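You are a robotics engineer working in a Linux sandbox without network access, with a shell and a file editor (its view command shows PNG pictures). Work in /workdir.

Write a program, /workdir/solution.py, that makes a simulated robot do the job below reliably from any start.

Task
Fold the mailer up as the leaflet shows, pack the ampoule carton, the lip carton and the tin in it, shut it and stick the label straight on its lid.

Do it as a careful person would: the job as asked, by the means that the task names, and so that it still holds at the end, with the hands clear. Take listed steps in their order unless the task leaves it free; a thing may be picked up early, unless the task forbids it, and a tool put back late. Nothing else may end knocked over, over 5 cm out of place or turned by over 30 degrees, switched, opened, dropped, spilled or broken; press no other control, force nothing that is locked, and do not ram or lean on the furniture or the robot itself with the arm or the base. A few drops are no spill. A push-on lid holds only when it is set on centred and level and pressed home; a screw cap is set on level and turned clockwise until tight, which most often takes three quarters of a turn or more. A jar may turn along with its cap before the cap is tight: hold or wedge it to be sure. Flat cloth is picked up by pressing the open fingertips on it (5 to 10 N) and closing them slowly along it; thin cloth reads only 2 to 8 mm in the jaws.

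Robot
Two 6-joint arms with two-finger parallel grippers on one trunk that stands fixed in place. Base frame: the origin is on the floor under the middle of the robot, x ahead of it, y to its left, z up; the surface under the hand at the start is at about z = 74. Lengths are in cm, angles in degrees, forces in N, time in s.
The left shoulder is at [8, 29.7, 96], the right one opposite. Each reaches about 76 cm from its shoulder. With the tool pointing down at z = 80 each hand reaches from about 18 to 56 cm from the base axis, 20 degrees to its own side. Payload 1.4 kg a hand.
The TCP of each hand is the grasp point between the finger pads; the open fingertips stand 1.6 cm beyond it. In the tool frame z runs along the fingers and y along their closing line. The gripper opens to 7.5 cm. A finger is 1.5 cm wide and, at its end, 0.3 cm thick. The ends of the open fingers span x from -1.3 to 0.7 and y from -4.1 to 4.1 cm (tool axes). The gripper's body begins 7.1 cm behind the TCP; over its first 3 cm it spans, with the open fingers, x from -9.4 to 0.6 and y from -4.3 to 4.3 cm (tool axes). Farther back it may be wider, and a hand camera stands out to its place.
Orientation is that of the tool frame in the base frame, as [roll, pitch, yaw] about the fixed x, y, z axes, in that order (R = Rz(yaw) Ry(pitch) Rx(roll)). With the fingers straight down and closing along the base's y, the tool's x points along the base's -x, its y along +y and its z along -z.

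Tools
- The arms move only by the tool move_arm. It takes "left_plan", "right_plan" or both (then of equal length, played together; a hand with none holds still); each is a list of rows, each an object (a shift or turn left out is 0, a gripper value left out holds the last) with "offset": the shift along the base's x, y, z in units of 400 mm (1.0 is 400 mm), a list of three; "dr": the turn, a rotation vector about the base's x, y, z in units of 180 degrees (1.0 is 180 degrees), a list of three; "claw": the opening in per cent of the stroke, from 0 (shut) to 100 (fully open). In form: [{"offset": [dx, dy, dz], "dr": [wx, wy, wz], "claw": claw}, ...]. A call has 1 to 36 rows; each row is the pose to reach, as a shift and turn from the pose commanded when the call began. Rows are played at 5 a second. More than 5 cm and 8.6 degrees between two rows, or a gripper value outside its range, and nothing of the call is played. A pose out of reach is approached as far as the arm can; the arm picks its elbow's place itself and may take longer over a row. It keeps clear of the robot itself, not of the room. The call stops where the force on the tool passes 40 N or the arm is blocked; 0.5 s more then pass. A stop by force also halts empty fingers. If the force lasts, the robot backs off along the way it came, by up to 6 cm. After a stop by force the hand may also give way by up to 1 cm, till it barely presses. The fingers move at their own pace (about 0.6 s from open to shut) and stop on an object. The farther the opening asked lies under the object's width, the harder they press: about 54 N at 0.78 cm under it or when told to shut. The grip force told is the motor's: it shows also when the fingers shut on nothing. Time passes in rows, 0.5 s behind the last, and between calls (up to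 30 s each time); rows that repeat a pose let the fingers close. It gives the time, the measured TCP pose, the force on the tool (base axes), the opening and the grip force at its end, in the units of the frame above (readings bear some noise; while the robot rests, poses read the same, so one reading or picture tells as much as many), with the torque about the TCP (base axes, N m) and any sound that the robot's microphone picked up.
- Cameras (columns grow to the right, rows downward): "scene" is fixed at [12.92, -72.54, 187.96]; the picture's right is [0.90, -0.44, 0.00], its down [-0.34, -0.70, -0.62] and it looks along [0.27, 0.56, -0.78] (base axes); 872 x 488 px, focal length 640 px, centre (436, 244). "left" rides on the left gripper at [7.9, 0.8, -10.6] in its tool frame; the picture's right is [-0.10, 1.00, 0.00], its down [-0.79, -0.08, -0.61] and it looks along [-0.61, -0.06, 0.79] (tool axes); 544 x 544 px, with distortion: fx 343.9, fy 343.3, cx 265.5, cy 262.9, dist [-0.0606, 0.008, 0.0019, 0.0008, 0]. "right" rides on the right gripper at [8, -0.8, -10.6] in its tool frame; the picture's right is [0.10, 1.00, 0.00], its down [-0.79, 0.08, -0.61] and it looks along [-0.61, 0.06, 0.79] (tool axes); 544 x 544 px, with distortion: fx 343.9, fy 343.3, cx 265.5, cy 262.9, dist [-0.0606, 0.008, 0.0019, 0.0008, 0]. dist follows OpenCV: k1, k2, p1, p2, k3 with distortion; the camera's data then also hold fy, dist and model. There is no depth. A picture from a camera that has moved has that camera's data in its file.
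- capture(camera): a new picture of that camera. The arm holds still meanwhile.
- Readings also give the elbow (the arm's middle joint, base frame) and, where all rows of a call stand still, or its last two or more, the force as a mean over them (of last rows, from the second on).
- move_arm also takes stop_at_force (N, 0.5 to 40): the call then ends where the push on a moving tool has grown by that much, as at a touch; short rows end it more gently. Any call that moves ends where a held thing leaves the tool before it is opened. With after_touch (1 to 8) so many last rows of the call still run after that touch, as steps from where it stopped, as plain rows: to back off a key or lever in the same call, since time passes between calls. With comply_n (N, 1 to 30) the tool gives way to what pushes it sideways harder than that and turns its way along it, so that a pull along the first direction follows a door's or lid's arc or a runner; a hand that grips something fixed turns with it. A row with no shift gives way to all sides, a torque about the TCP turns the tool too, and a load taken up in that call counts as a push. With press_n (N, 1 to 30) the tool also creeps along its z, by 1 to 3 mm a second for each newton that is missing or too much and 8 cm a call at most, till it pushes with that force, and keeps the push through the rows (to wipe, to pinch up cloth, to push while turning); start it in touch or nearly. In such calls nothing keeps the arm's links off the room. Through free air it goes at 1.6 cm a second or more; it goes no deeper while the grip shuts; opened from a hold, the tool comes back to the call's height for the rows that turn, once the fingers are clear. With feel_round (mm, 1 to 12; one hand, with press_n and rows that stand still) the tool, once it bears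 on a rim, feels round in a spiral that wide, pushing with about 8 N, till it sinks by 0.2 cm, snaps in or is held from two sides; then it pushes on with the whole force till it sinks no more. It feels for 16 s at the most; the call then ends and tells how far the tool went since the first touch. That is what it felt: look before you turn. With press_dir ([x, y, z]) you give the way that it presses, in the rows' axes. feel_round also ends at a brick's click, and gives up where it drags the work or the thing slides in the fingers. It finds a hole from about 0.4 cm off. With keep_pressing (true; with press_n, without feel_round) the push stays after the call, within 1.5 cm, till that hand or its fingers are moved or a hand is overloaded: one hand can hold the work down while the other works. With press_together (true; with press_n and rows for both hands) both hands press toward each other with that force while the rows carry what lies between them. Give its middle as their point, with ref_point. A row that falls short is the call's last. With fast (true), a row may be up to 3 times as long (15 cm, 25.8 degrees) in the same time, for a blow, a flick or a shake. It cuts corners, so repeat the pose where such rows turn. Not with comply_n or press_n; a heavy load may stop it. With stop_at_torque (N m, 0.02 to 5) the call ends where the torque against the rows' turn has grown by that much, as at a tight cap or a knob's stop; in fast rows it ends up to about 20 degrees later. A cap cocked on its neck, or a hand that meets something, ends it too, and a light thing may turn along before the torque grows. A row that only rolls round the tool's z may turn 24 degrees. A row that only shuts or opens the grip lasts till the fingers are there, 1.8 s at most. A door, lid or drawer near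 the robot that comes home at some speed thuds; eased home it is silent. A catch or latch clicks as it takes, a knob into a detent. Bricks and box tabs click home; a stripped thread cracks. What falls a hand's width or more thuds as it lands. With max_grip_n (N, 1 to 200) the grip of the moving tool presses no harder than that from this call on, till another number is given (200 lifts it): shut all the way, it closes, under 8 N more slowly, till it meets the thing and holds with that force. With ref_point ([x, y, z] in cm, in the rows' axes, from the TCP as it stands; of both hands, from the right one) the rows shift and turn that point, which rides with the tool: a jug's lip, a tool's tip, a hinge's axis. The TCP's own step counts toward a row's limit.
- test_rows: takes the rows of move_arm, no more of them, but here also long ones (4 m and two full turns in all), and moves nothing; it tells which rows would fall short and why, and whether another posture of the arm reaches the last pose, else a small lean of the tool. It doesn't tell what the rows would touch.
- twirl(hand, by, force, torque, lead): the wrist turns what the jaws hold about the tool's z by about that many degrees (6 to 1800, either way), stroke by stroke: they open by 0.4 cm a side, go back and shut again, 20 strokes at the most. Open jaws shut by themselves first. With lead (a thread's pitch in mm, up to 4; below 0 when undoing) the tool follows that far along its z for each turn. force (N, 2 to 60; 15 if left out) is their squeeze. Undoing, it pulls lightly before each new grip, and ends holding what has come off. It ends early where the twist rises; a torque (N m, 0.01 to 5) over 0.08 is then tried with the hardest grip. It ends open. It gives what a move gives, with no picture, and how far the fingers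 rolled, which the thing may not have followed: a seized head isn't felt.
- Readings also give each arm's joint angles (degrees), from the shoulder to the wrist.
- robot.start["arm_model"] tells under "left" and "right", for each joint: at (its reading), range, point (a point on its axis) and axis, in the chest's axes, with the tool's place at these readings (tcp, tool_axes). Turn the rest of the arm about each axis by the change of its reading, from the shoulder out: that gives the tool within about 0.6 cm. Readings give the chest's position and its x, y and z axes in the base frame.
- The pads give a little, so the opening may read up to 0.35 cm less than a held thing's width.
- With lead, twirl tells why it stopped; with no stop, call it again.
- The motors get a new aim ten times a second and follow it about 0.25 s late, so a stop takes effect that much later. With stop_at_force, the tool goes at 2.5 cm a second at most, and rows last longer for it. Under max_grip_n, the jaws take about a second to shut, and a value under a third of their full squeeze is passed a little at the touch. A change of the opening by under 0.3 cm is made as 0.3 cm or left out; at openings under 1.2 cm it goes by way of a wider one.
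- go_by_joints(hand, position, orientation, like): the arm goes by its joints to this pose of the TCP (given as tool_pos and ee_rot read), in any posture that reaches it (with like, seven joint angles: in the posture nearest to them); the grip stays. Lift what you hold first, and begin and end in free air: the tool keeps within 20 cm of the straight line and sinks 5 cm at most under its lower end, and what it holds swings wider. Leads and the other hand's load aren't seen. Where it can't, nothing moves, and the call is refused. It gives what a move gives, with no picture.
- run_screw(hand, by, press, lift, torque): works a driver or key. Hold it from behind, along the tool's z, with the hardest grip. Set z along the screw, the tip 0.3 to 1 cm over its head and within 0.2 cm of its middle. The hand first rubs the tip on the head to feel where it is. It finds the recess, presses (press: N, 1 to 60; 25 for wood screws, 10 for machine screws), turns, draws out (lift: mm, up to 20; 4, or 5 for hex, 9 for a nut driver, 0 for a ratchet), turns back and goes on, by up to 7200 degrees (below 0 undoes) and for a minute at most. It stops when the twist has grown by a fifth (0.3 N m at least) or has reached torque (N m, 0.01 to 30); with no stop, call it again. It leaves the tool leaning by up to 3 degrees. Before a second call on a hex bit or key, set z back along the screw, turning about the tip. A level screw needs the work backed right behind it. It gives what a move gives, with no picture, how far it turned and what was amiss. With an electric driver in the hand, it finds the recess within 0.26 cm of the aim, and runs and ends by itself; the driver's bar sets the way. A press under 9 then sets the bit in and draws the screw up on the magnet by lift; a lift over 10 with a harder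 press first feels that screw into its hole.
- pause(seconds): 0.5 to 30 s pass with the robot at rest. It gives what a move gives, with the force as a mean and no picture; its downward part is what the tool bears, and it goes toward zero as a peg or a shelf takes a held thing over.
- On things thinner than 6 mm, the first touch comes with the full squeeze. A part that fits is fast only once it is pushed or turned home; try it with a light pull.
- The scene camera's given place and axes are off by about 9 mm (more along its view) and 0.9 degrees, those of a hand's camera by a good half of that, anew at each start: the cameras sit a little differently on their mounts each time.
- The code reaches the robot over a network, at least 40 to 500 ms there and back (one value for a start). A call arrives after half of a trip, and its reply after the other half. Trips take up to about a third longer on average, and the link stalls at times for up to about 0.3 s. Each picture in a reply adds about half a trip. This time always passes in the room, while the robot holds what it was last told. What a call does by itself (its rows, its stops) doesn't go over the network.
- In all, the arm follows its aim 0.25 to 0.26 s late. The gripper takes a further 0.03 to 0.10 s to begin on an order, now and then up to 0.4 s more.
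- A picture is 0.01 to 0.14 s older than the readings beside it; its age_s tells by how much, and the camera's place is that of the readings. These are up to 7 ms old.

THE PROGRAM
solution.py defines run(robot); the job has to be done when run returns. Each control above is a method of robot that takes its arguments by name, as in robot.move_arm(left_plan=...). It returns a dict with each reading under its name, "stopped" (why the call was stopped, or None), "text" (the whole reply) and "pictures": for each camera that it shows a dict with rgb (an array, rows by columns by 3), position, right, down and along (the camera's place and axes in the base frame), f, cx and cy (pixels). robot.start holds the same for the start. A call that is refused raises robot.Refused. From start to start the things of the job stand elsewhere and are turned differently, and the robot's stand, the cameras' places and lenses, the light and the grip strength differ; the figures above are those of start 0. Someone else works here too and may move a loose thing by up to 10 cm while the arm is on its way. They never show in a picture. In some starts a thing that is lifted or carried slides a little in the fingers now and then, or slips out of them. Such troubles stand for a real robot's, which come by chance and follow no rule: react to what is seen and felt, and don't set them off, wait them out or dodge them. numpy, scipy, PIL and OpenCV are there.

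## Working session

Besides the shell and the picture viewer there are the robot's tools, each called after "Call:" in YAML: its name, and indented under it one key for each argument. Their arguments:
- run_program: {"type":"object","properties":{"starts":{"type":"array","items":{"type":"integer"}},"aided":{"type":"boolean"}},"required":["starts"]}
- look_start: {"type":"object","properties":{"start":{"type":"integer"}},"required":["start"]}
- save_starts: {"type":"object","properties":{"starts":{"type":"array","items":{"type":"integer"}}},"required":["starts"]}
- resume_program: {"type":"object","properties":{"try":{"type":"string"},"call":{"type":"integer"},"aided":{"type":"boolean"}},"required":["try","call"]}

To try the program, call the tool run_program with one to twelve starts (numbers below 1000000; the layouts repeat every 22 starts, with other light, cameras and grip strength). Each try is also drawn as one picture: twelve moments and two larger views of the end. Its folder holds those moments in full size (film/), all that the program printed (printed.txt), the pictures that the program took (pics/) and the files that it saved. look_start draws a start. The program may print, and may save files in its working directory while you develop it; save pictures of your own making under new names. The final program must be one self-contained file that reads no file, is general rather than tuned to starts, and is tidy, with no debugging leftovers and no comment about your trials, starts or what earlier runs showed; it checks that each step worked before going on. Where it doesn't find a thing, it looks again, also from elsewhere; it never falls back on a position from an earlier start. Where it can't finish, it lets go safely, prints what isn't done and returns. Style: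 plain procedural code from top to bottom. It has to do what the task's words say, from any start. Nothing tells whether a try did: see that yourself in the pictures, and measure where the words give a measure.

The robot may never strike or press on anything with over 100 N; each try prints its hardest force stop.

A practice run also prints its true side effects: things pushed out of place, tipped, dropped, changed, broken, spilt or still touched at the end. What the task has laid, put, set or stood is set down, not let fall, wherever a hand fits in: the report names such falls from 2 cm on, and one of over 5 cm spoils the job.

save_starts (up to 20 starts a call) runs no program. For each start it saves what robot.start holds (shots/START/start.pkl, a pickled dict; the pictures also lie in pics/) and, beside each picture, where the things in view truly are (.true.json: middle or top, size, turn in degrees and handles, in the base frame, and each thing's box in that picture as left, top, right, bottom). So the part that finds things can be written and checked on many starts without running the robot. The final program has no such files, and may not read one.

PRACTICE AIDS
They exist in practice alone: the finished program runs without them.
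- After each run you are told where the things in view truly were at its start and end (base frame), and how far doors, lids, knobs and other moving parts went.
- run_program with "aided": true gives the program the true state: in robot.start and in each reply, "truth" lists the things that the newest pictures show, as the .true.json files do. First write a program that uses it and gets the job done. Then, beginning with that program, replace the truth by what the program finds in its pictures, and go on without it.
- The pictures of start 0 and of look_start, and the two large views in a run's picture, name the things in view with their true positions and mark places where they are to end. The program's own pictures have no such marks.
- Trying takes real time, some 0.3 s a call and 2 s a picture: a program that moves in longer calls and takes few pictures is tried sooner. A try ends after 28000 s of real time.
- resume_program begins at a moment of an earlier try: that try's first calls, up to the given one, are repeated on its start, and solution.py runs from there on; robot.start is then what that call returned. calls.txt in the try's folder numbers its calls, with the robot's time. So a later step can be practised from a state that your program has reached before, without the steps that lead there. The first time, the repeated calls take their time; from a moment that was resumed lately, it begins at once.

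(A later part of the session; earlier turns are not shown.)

```bash
cd /workdir && cat src/42_slide.py src/44_ears.py src/45_walls.py
```

```text
# ---------------------------------------------------------------- holding and sliding the mailer by its walls

def side_of(hand):
    return [f'{hand} {name}' for name in ('outer wall', 'wall top', 'inner wall', 'front ear', 'back ear')]


def pinch(hand, name, force=200):
    grip(hand, 0, force, wait=0.2)
    if reading(hand).gap < 0.1:
        raise Failed(f'the {hand} hand missed the {name}')


def release(hand, gap=3, back=7):
    stroke(hand, [shifted(S.aim[hand], 0)], settle=0)
    grip(hand, gap)
    stroke(hand, [shifted(S.aim[hand], back * Z)], cm=2.5, settle=0)


def hold_front_wall(hand, avoid):
    """Takes the front wall from above, sets it a little short of upright and presses it on the table."""
    def make(u, lean):
        R = about(X, 4) @ tool(lean, spin=90)
        return [at(hand, (u, -FLOOR_V - 0.25, z), R, gap, (0, 0, -down))
                for z, gap, down in ((10, 4, 0), (7, 4, 0), (4.5, 3, 0), (4.5, 0, 0), (4.5, 0, 14))]
    chosen = choose(hand, make, obstacles(without=['front wall']), swept(OTHER[hand], avoid),
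                    u=(3.5, 5, 6.2), lean=(15, 25, 35))
    arrive({hand: make(**chosen)[0], OTHER[hand]: avoid[0]})
    look(hand)
    ways = make(**chosen)
    stroke(hand, ways[:3], cm=2.5)
    pinch(hand, 'front wall')
    stroke(hand, ways[4:])


def hold_side_wall(hand, avoid):
    """Pinches a finished side wall from above and presses it on the table."""
    def make(forward, v):
        return [at(hand, (FLOOR_U - 0.35, v, z), tool(0, forward), gap, (0, 0, -down))
                for z, gap, down in ((10.5, 3.4, 0), (7.5, 3.4, 0), (2.8, 3.4, 0), (2.8, 0, 0), (2.8, 0, 10))]
    chosen = choose(hand, make, obstacles(without=side_of(hand)), swept(OTHER[hand], avoid),
                    forward=(28, 24, 20, 34, 15), v=(-0.5, -2))
    arrive({hand: make(**chosen)[0], OTHER[hand]: avoid[0]})
    look(hand)
    ways = make(**chosen)
    stroke(hand, ways[:3], cm=2)
    pinch(hand, 'side wall')
    stroke(hand, ways[4:])


def moved(way, pose, target):
    """A waypoint that has gone along with the mailer from one pose to another."""
    turn = about(Z, target[2] - pose[2])
    return Way(placed(target, np.zeros(3)) + turn @ (way.p - placed(pose, np.zeros(3))),
               turn @ way.R, turn @ way.push, way.gap)


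def slide_box(target):
    """Slides the mailer toward the target pose by a wall that stands."""
    hand = 'left' if target[1] + S.mailer[1] > 0 or S.latched == {'left'} else 'right'
    (hold_side_wall if hand in S.latched else hold_front_wall)(hand, [parked(OTHER[hand], S.aim[OTHER[hand]].gap)])
    held = S.aim[hand]._replace(push=-2 * Z)
    target = np.r_[target[:2], S.mailer[2] + np.clip(wrap(target[2] - S.mailer[2]), -30, 30)]
    stroke(hand, [held, moved(held, S.mailer, target)])
    S.mailer = target
    release(hand)
    look(hand)


def make_room(unfit, *later, strokes=()):
    """Unless it lies well enough, slides the mailer to where it suits the next work and, if it can, the later work.

    Each of the strokes of the next work is a hand and the lists of waypoints that it may choose from.
    """
    frames, cloud, first = panel_frames(S.folds), obstacles(without=NAMES[1:]), S.mailer
    outline = np.vstack([along_outline(panel.outline, 3) @ frames[name][0][:, :2].T + frames[name][1]
                         for name, panel in PANELS.items()])
    poses = np.array([*product(np.arange(BEST_X - 2, BEST_X + 6), np.arange(-21, 25, 1.5), range(-110, -60, 10))])

    def rough(pose):
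        overlap = max(1.5 - room_at(placed(pose, outline)).min(), 0)
        return (unfit(pose) + overlap * (2 + 2 * overlap) + 0.5 * max(abs(wrap(pose[2] + 90)) - 20, 0)
                + 4 * too_near(pose, S.edge + (0 if 'right' in S.latched else 2), (-FLOOR_U, FLOOR_U), -FLOOR_V))

    def with_later(pose):
        return rough(pose) + min(0.4 * sum(other(pose) for other in later), 4) + askew(pose)

    def hampered(pose):
        return sum(min(trouble(hand, [moved(way, first, pose) for way in ways], cloud, None) for ways in options)
                   for hand, options in strokes)
    for bearable in (3, 6):
        cost = rough(S.mailer) + hampered(S.mailer)
        if cost > bearable:
            best = cheapest(poses, with_later, hampered, 150)[0]
            if cost > rough(best) + hampered(best) + bearable:
                slide_box(best)


# ---------------------------------------------------------------- folding flaps that stand

def lead_round(hand, ways):
    """Goes along waypoints, never far ahead of the flap, with the force that it is felt to need.

    Their push is a mere direction. The hand that holds the mailer pushes against it.
    """
    def finger(way):
        return way.p + np.sign(ways[0].R[:, 1] @ ways[0].push) * way.gap / 2 * way.R[:, 1]
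    holder, force, left = S.aim[OTHER[hand]], 0.0, ways
    for _ in range(22):
        push = force * left[0].push
        together({hand: [left[:4][-1]._replace(push=push)],
                  OTHER[hand]: [holder._replace(push=holder.push - 0.8 * push * (1, 1, 0))]}, 1.5)
        here = finger(as_true(hand, reading(hand)))
        before, left = len(left), list(dropwhile(lambda way: (here - finger(way)) @ way.push > 0, ways))
        if len(left) < 3:
            return
        force = np.clip(felt(hand) @ left[0].push + 1.3 * (len(left) >= before), 0, 13)


def pinch_fold_ways(hand, hinge, runs, toward, R, radius, start, end=140, depth=0.0):
    """One open finger leads a standing flap round its hinge. With a depth, both then press it flat that far in."""
    def way(angle, push=0.0, behind=0.5, room=1.0, radius=radius):
        (c, s), radius = cos_sin(angle), min(radius, np.interp(angle, (30, 90), (radius, 4.2)))
        height = radius * s - behind * c
        gap = (max(height, 0.6) if angle < 90 else height) + room
        return at(hand, hinge + runs * (radius * c + behind * s) + toward * height, R, gap,
                  push * (toward * c - runs * s), toward)

    def off(near):
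        return shifted(near, -6.5 * near.R[:, 2])
    first = min(start, 20) - 20
    entry = way(first, behind=1.3, room=2.2)
    parts = SimpleNamespace(enter=[off(entry), entry],
                            carry=[way(angle, 1) for angle in np.arange(end, first + 15, -4)[::-1]])
    if depth:
        parts.close = [way(145, room=0.15)]
        parts.shut = [at(hand, hinge - depth * runs + 0.15 * toward, R)]
        parts.leave = [way(150, room=0.3, radius=depth + 0.5), way(130, radius=depth + 0.8),
                       way(110), way(90, behind=1.0)]
    else:
        parts.close = [way(100)]
        parts.leave = [way(80), way(55, behind=1.0)]
    parts.leave.append(off(parts.leave[-1]))
    return parts


def pinch_fold(hand, ways, pressed=0.0):
    holder = S.aim[OTHER[hand]]
    stroke(hand, ways.enter, cm=2.5, settle=0)
    lead_round(hand, ways.carry)
    together({hand: ways.close, OTHER[hand]: [holder]})
    if pressed:
        stroke(hand, ways.shut, settle=round(5 * pressed), max_grip_n=40)


def fold_front_ear(hand):
    make_room(unfit_for_front_ears, unfit_for_back_ears, unfit_for_left_wall)
    name = hand + ' front ear'

    def make(lean, forward):
        hinge = np.array([EAR_U + 0.3, -FLOOR_V - 0.15, 2.6])
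        return pinch_fold_ways(hand, hinge, X, Y, tool(lean, forward, spin=90), 3.6, min(S.folds[name], -20), depth=2.7)
    chosen = choose(hand, lambda **choice: joined(make(**choice)), obstacles(without=[name, 'front wall']), None,
                    lean=(28, 20, 12), forward=(6, 0))
    S.unsure = [name, 'front wall']
    hold_front_wall(OTHER[hand], joined(make(**chosen)))
    look(hand)
    ways = make(**chosen)
    pinch_fold(hand, ways, pressed=1.0)
    stroke(hand, ways.leave, max_grip_n=200)
    look(hand, {name: (-30, 10, 50, 92)})
    release(OTHER[hand])


def fold_back_ear(hand):
    """The ear is folded flat on the lying back wall, so that it springs back to upright."""
    def far(pose):
        return far_off(pose, hand, (16, 8.5), 52) + 2 * far_off(pose, OTHER[hand], (4, 4), 53)
    name, flap = hand + ' back ear', Flap(np.array([EAR_U, 8.5, 0]), X, 5.1)
    postures = [tool(0, forward, yaw) for yaw in (0, 15, 25) for forward in (8, 15, 22)]
    paths = [joined(pry_ways(hand, flap, R)) + joined(scoop_ways(hand, flap, R, (35, 40))) for R in postures[::2]]
    make_room(far, unfit_for_back_ears, unfit_for_left_wall, strokes=[(hand, paths)])
    chosen = choose(hand, lambda **choice: joined(scoop_ways(hand, flap, **choice)), obstacles(without=[name]), None,
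                    R=postures, leans=[(45, 45), (35, 40), (25, 35)])
    S.unsure = [name]
    pry_up(hand, name, flap, postures, [(3, 4), (5, 3.5)], joined(scoop_ways(hand, flap, **chosen)),
           [{name: 90}, {name: 130}])
    ways = scoop_ways(hand, flap, **chosen)
    stroke(hand, ways.enter[:1], cm=3, settle=0)
    stroke(hand, ways.enter[1:] + ways.carry, settle=8)
    stroke(hand, ways.leave, cm=1.8)
    look(hand, {name: (20, 55, 96)})
    let_go(OTHER[hand])


# ---------------------------------------------------------------- the back wall and the double side walls

def back_wall_ways(hand, start, end):
    """The fingers take the standing back ear from above and turn with it round the back wall's hinge."""
    def way(angle, gap=0.0, back_off=0.0):
        R = tool(0, max(angle - start, 2 * back_off))
        pinch = np.array([EAR_U + 0.2, FLOOR_V, CARD / 2]) + about(X, angle) @ (0, 4.9, 2.9)
        return at(hand, pinch + (1.2 - back_off) * R[:, 2], R, gap)
    return SimpleNamespace(take=[way(start, 4, 7), way(start, 4, 4), way(start, 4)],
                           carry=[way(angle) for angle in np.linspace(start, end, 9)],
                           back=[way(angle) for angle in np.linspace(end, 0.5 * (end - 5), 4)],
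                           leave=[way(0.5 * (end - 5), 4), way(0.5 * (end - 5), 4, 7)])


def back_wall_path(hand):
    return joined(back_wall_ways(hand, min(S.folds['back wall'], 27), 63)) + joined(back_wall_ways(hand, 27, 86))


def raise_back_wall(hand):
    """Raises the back wall in two goes, as the wrist cannot turn far enough in one, and keeps hold of it."""
    hold_down(OTHER[hand], [(3, -1), (5, -1), (1, -1)], back_wall_path(hand),
              [{'back wall': angle} for angle in (30, 60, 75, 88)], (0, 0, -8))
    for end in (63, 86)[int(S.folds['back wall'] > 18):]:
        stroke(hand, back_wall_ways(hand, S.folds['back wall'], end).take[:1], cm=2.5)
        look(hand, {'back wall': (S.folds['back wall'],)}, STILL if end < 80 else NUDGED)
        ways = back_wall_ways(hand, S.folds['back wall'], end)
        stroke(hand, ways.take, cm=2)
        pinch(hand, 'back ear', 40)
        stroke(hand, ways.carry, degrees=5)
        if end < 80:
            stroke(hand, ways.back)
            grip(hand, 4)
            stroke(hand, ways.leave, cm=2.5)
        S.folds['back wall'] = end if end > 80 else 26
    let_go(OTHER[hand])


SIDE_FLAP = Flap(np.array([17.5, 0, 0]), X, FLAP_U - 17.5)
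SIDE_FLAP_POSTURES = [tool(0, forward, yaw) for yaw in (0, 15) for forward in (5, 12, 18)]


def lift_side_flap(hand):
    S.unsure = side_of(hand)[:3]
    pry_up(hand, hand + ' inner wall', SIDE_FLAP, SIDE_FLAP_POSTURES, [(3, 0), (5, 0), (1, 0)])
    stroke(hand, [shifted(S.aim[hand], 5 * Z)], cm=2.5, settle=0)
    let_go(OTHER[hand])


# The hand that rolls a side wall keeps at this place along it, its fingers tilted forward, clear of the lid's wing.
ROLL_V, ROLL_TILT = 3.2, 45


def roll_ways(hand, tilt):
    """The shut fingers raise the side flap; then one holds the outer wall while the other leads the inner wall down."""
    flap = Flap(np.array([FLOOR_U, ROLL_V, 0]), X, FLAP_U - FLOOR_U)

    def behind(angle, radius, lean, gap):
        R = tool(lean, np.interp(angle, (25, 72), (tilt, ROLL_TILT)))
        return at(hand, round_hinge(flap, angle, radius, lowest=0.65), R, gap, finger=Z)

    def astride(outer, inner):
        across = np.array(inner) - outer
        R = tool(np.degrees(np.arctan2(across[1], -across[0])), ROLL_TILT)
        return at(hand, ((outer[0] + inner[0]) / 2, ROLL_V, (outer[1] + inner[1]) / 2), R, length(across))
    return SimpleNamespace(
        enter=[behind(25, 18, 45, 0), behind(0, 16, 45, 0), behind(0, 12, 45, 0)],
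        carry=[behind(20, 11.3, 50, 0), behind(40, 10.8, 58, 2.5), behind(55, 10.6, 62, 5), behind(72, 10.6, 62, 7.3),
               behind(88, 10.6, 62, 7.3), astride((10.5, 3.6), (7.2, 10.2))],
        roll=[astride((10.45, 3.6), (6.1, 8.8)), astride((10.45, 3.6), (5.7, 7.1)), astride((10.45, 3.6), (6, 5.4)),
              astride((10.45, 3.4), (6.8, 3.7)), seating_way(hand, 3.4), seating_way(hand, 1.5)])


def seating_way(hand, gap, down=0, lean=0):
    """The fingers lie astride the double wall, so low that the palm is on its top. A lean swings their tips outward."""
    u = FLOOR_U + 0.1 - max(gap, 0.9) / 2 + 0.09 * lean
    return at(hand, (u, ROLL_V, 1.4 if down else 2), tool(-lean, ROLL_TILT), gap, (0, 0, -down))


def seating_steps():
    """Opening, squeeze, push and lean of the tries at seating the tabs, which slide in only while held lightly."""
    steps = []
    for squeeze, lean in ((7, 0), (11, 0), (9, 4), (11, -3), (15, 0), (11, 7), (9, 0)):
        grips = [(1.5, 200, 6), (0, squeeze, 4), (0, squeeze, 26)] + [(gap, 200, 27) for gap in (1.4, 0.92, 0.5, 1.4)]
        if squeeze > 10:
            grips += [(gap, 200, 0) for gap in (1.5, 0, 1.4, 0.92)] + [(0.92, 200, 26), (1.4, 200, 27)]
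        steps += [(*step, lean) for step in grips]
    return steps


def roll_strokes(hand):
    return hand, [joined(roll_ways(hand, tilt)) for tilt in (28, 18)]


def plan_roll(hand, other):
    cloud = obstacles(without=side_of(hand))
    return choose(hand, lambda tilt: joined(roll_ways(hand, tilt)), cloud, other, tilt=(28, 24, 20, 15))['tilt']


def get_under_side_flap(hand, tilt):
    """Where the flap's edge lies too low for the fingers, they pry it higher while the other hand keeps its hold."""
    name = hand + ' inner wall'
    for misses in range(5):
        if edge_height(name) > 0.6 * RAISED:
            travel(hand, roll_ways(hand, tilt).enter[0])
            look(hand)
            ways = roll_ways(hand, tilt)
            stroke(hand, ways.enter, cm=1.8)
            if tip_on_mailer(hand)[0] < FLAP_U - 0.4:
                return ways
            stroke(hand, ways.enter[1::-1], cm=1.8)
        R = plan_pry(hand, name, SIDE_FLAP, SIDE_FLAP_POSTURES, standing(OTHER[hand]))
        travel(hand, pry_ways(hand, SIDE_FLAP, R).over[1])
        look(hand)
        pry(hand, SIDE_FLAP, R, misses)
        look(hand, {name: (18, 8, 0)})
    raise Failed(f'the {hand} hand did not get under the side flap')


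def roll_side(hand, tilt):
    """The palm presses on the rolled wall while the fingers, squeezing lightly, bring its tabs over their slots."""
    parts, clicks = side_of(hand), S.clicks
    S.unsure = parts[:3] + ['back wall', 'right back ear'] * (hand == 'left')
    ways = get_under_side_flap(hand, tilt)
    stroke(hand, ways.carry + ways.roll)
    S.bears_at[hand] = PALM
    stroke(hand, [seating_way(hand, 0)], cm=0.7, settle=6, max_grip_n=200)
    if reading(hand).gap < 0.35:
        raise Failed(f'the {hand} side flap did not come up')
    S.folds.update(zip(parts, (48, 35, 55)))
    for gap, squeeze, down, lean in seating_steps():
        if S.clicks == clicks:
            stroke(hand, [seating_way(hand, gap, down, lean)], cm=0.7, settle=2 if gap else 6, max_grip_n=squeeze)
    if S.clicks > clicks:
        S.latched.add(hand)
        stroke(hand, [seating_way(hand, 2, 14, 8), seating_way(hand, 2, 26, 8)], cm=0.7, settle=4, max_grip_n=200)
    stroke(hand, [seating_way(hand, 1.4, 5)], max_grip_n=200)
    S.bears_at[hand] = 0
    if hand not in S.latched:
        raise Failed(f'the tabs of the {hand} wall did not click home')
    S.folds.update(zip(parts, (90, 90, 90, 90, 90)))
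    S.unsure = []


def build_left_wall():
    """The right hand holds the back wall up by its ear until the left side wall holds it."""
    survey()
    make_room(unfit_for_left_wall, strokes=[('right', [back_wall_path('right')]), roll_strokes('left')])
    if edge_height('left inner wall') < RAISED:
        lift_side_flap('left')
    S.unsure = ['back wall', 'right back ear']
    raise_back_wall('right')
    holding, tilt = S.aim['right']._replace(push=-9 * Z), plan_roll('left', standing('right'))
    for tries_left in (2, 1, 0):
        try:
            stroke('right', [holding])
            roll_side('left', tilt)
            break
        except Failed as failure:
            if not tries_left or 'left' in S.latched:
                raise
            print(f'Trying again, as {failure}.')
            back_off(['left'])
            travel('left', roll_ways('left', tilt).enter[0])
            look('left', {name: (S.folds[name], 5, 30, 60) for name in side_of('left')[:3]})
    stroke('right', [shifted(S.aim['right'], 0)])
    grip('right', 3)
    here = S.aim['right']
    stroke('right', [shifted(here, 3 * Z - 4 * here.R[:, 2]), shifted(here, 8 * Z - 6 * here.R[:, 2])], cm=2)
    release('left', back=8)
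    look('right', {'back wall': (87,), 'right back ear': (90,)})


def build_right_wall():
    survey()
    make_room(unfit_for_right_wall, unfit_for_lid, strokes=[roll_strokes('right')])
    if edge_height('right inner wall') < RAISED:
        lift_side_flap('right')
    tilt = plan_roll('right', None)
    hold_side_wall('left', joined(roll_ways('right', tilt)))
    roll_side('right', tilt)
    release('left')
    release('right', back=8)
    look('right')


def fold_next():
    """Takes the next step of folding the box. Tells whether there was one left."""
    ears = [(hand, end) for end in ('front', 'back') for hand in HANDS[::-1]
            if S.folds[f'{hand} {end} ear'] < 68 and not S.latched]
    if S.folds['front wall'] < 74:
        fold_front_wall()
    elif ears:
        (fold_front_ear if ears[0][1] == 'front' else fold_back_ear)(ears[0][0])
    elif 'left' not in S.latched:
        build_left_wall()
    elif 'right' not in S.latched:
        build_right_wall()
    else:
        return False
    return True
```

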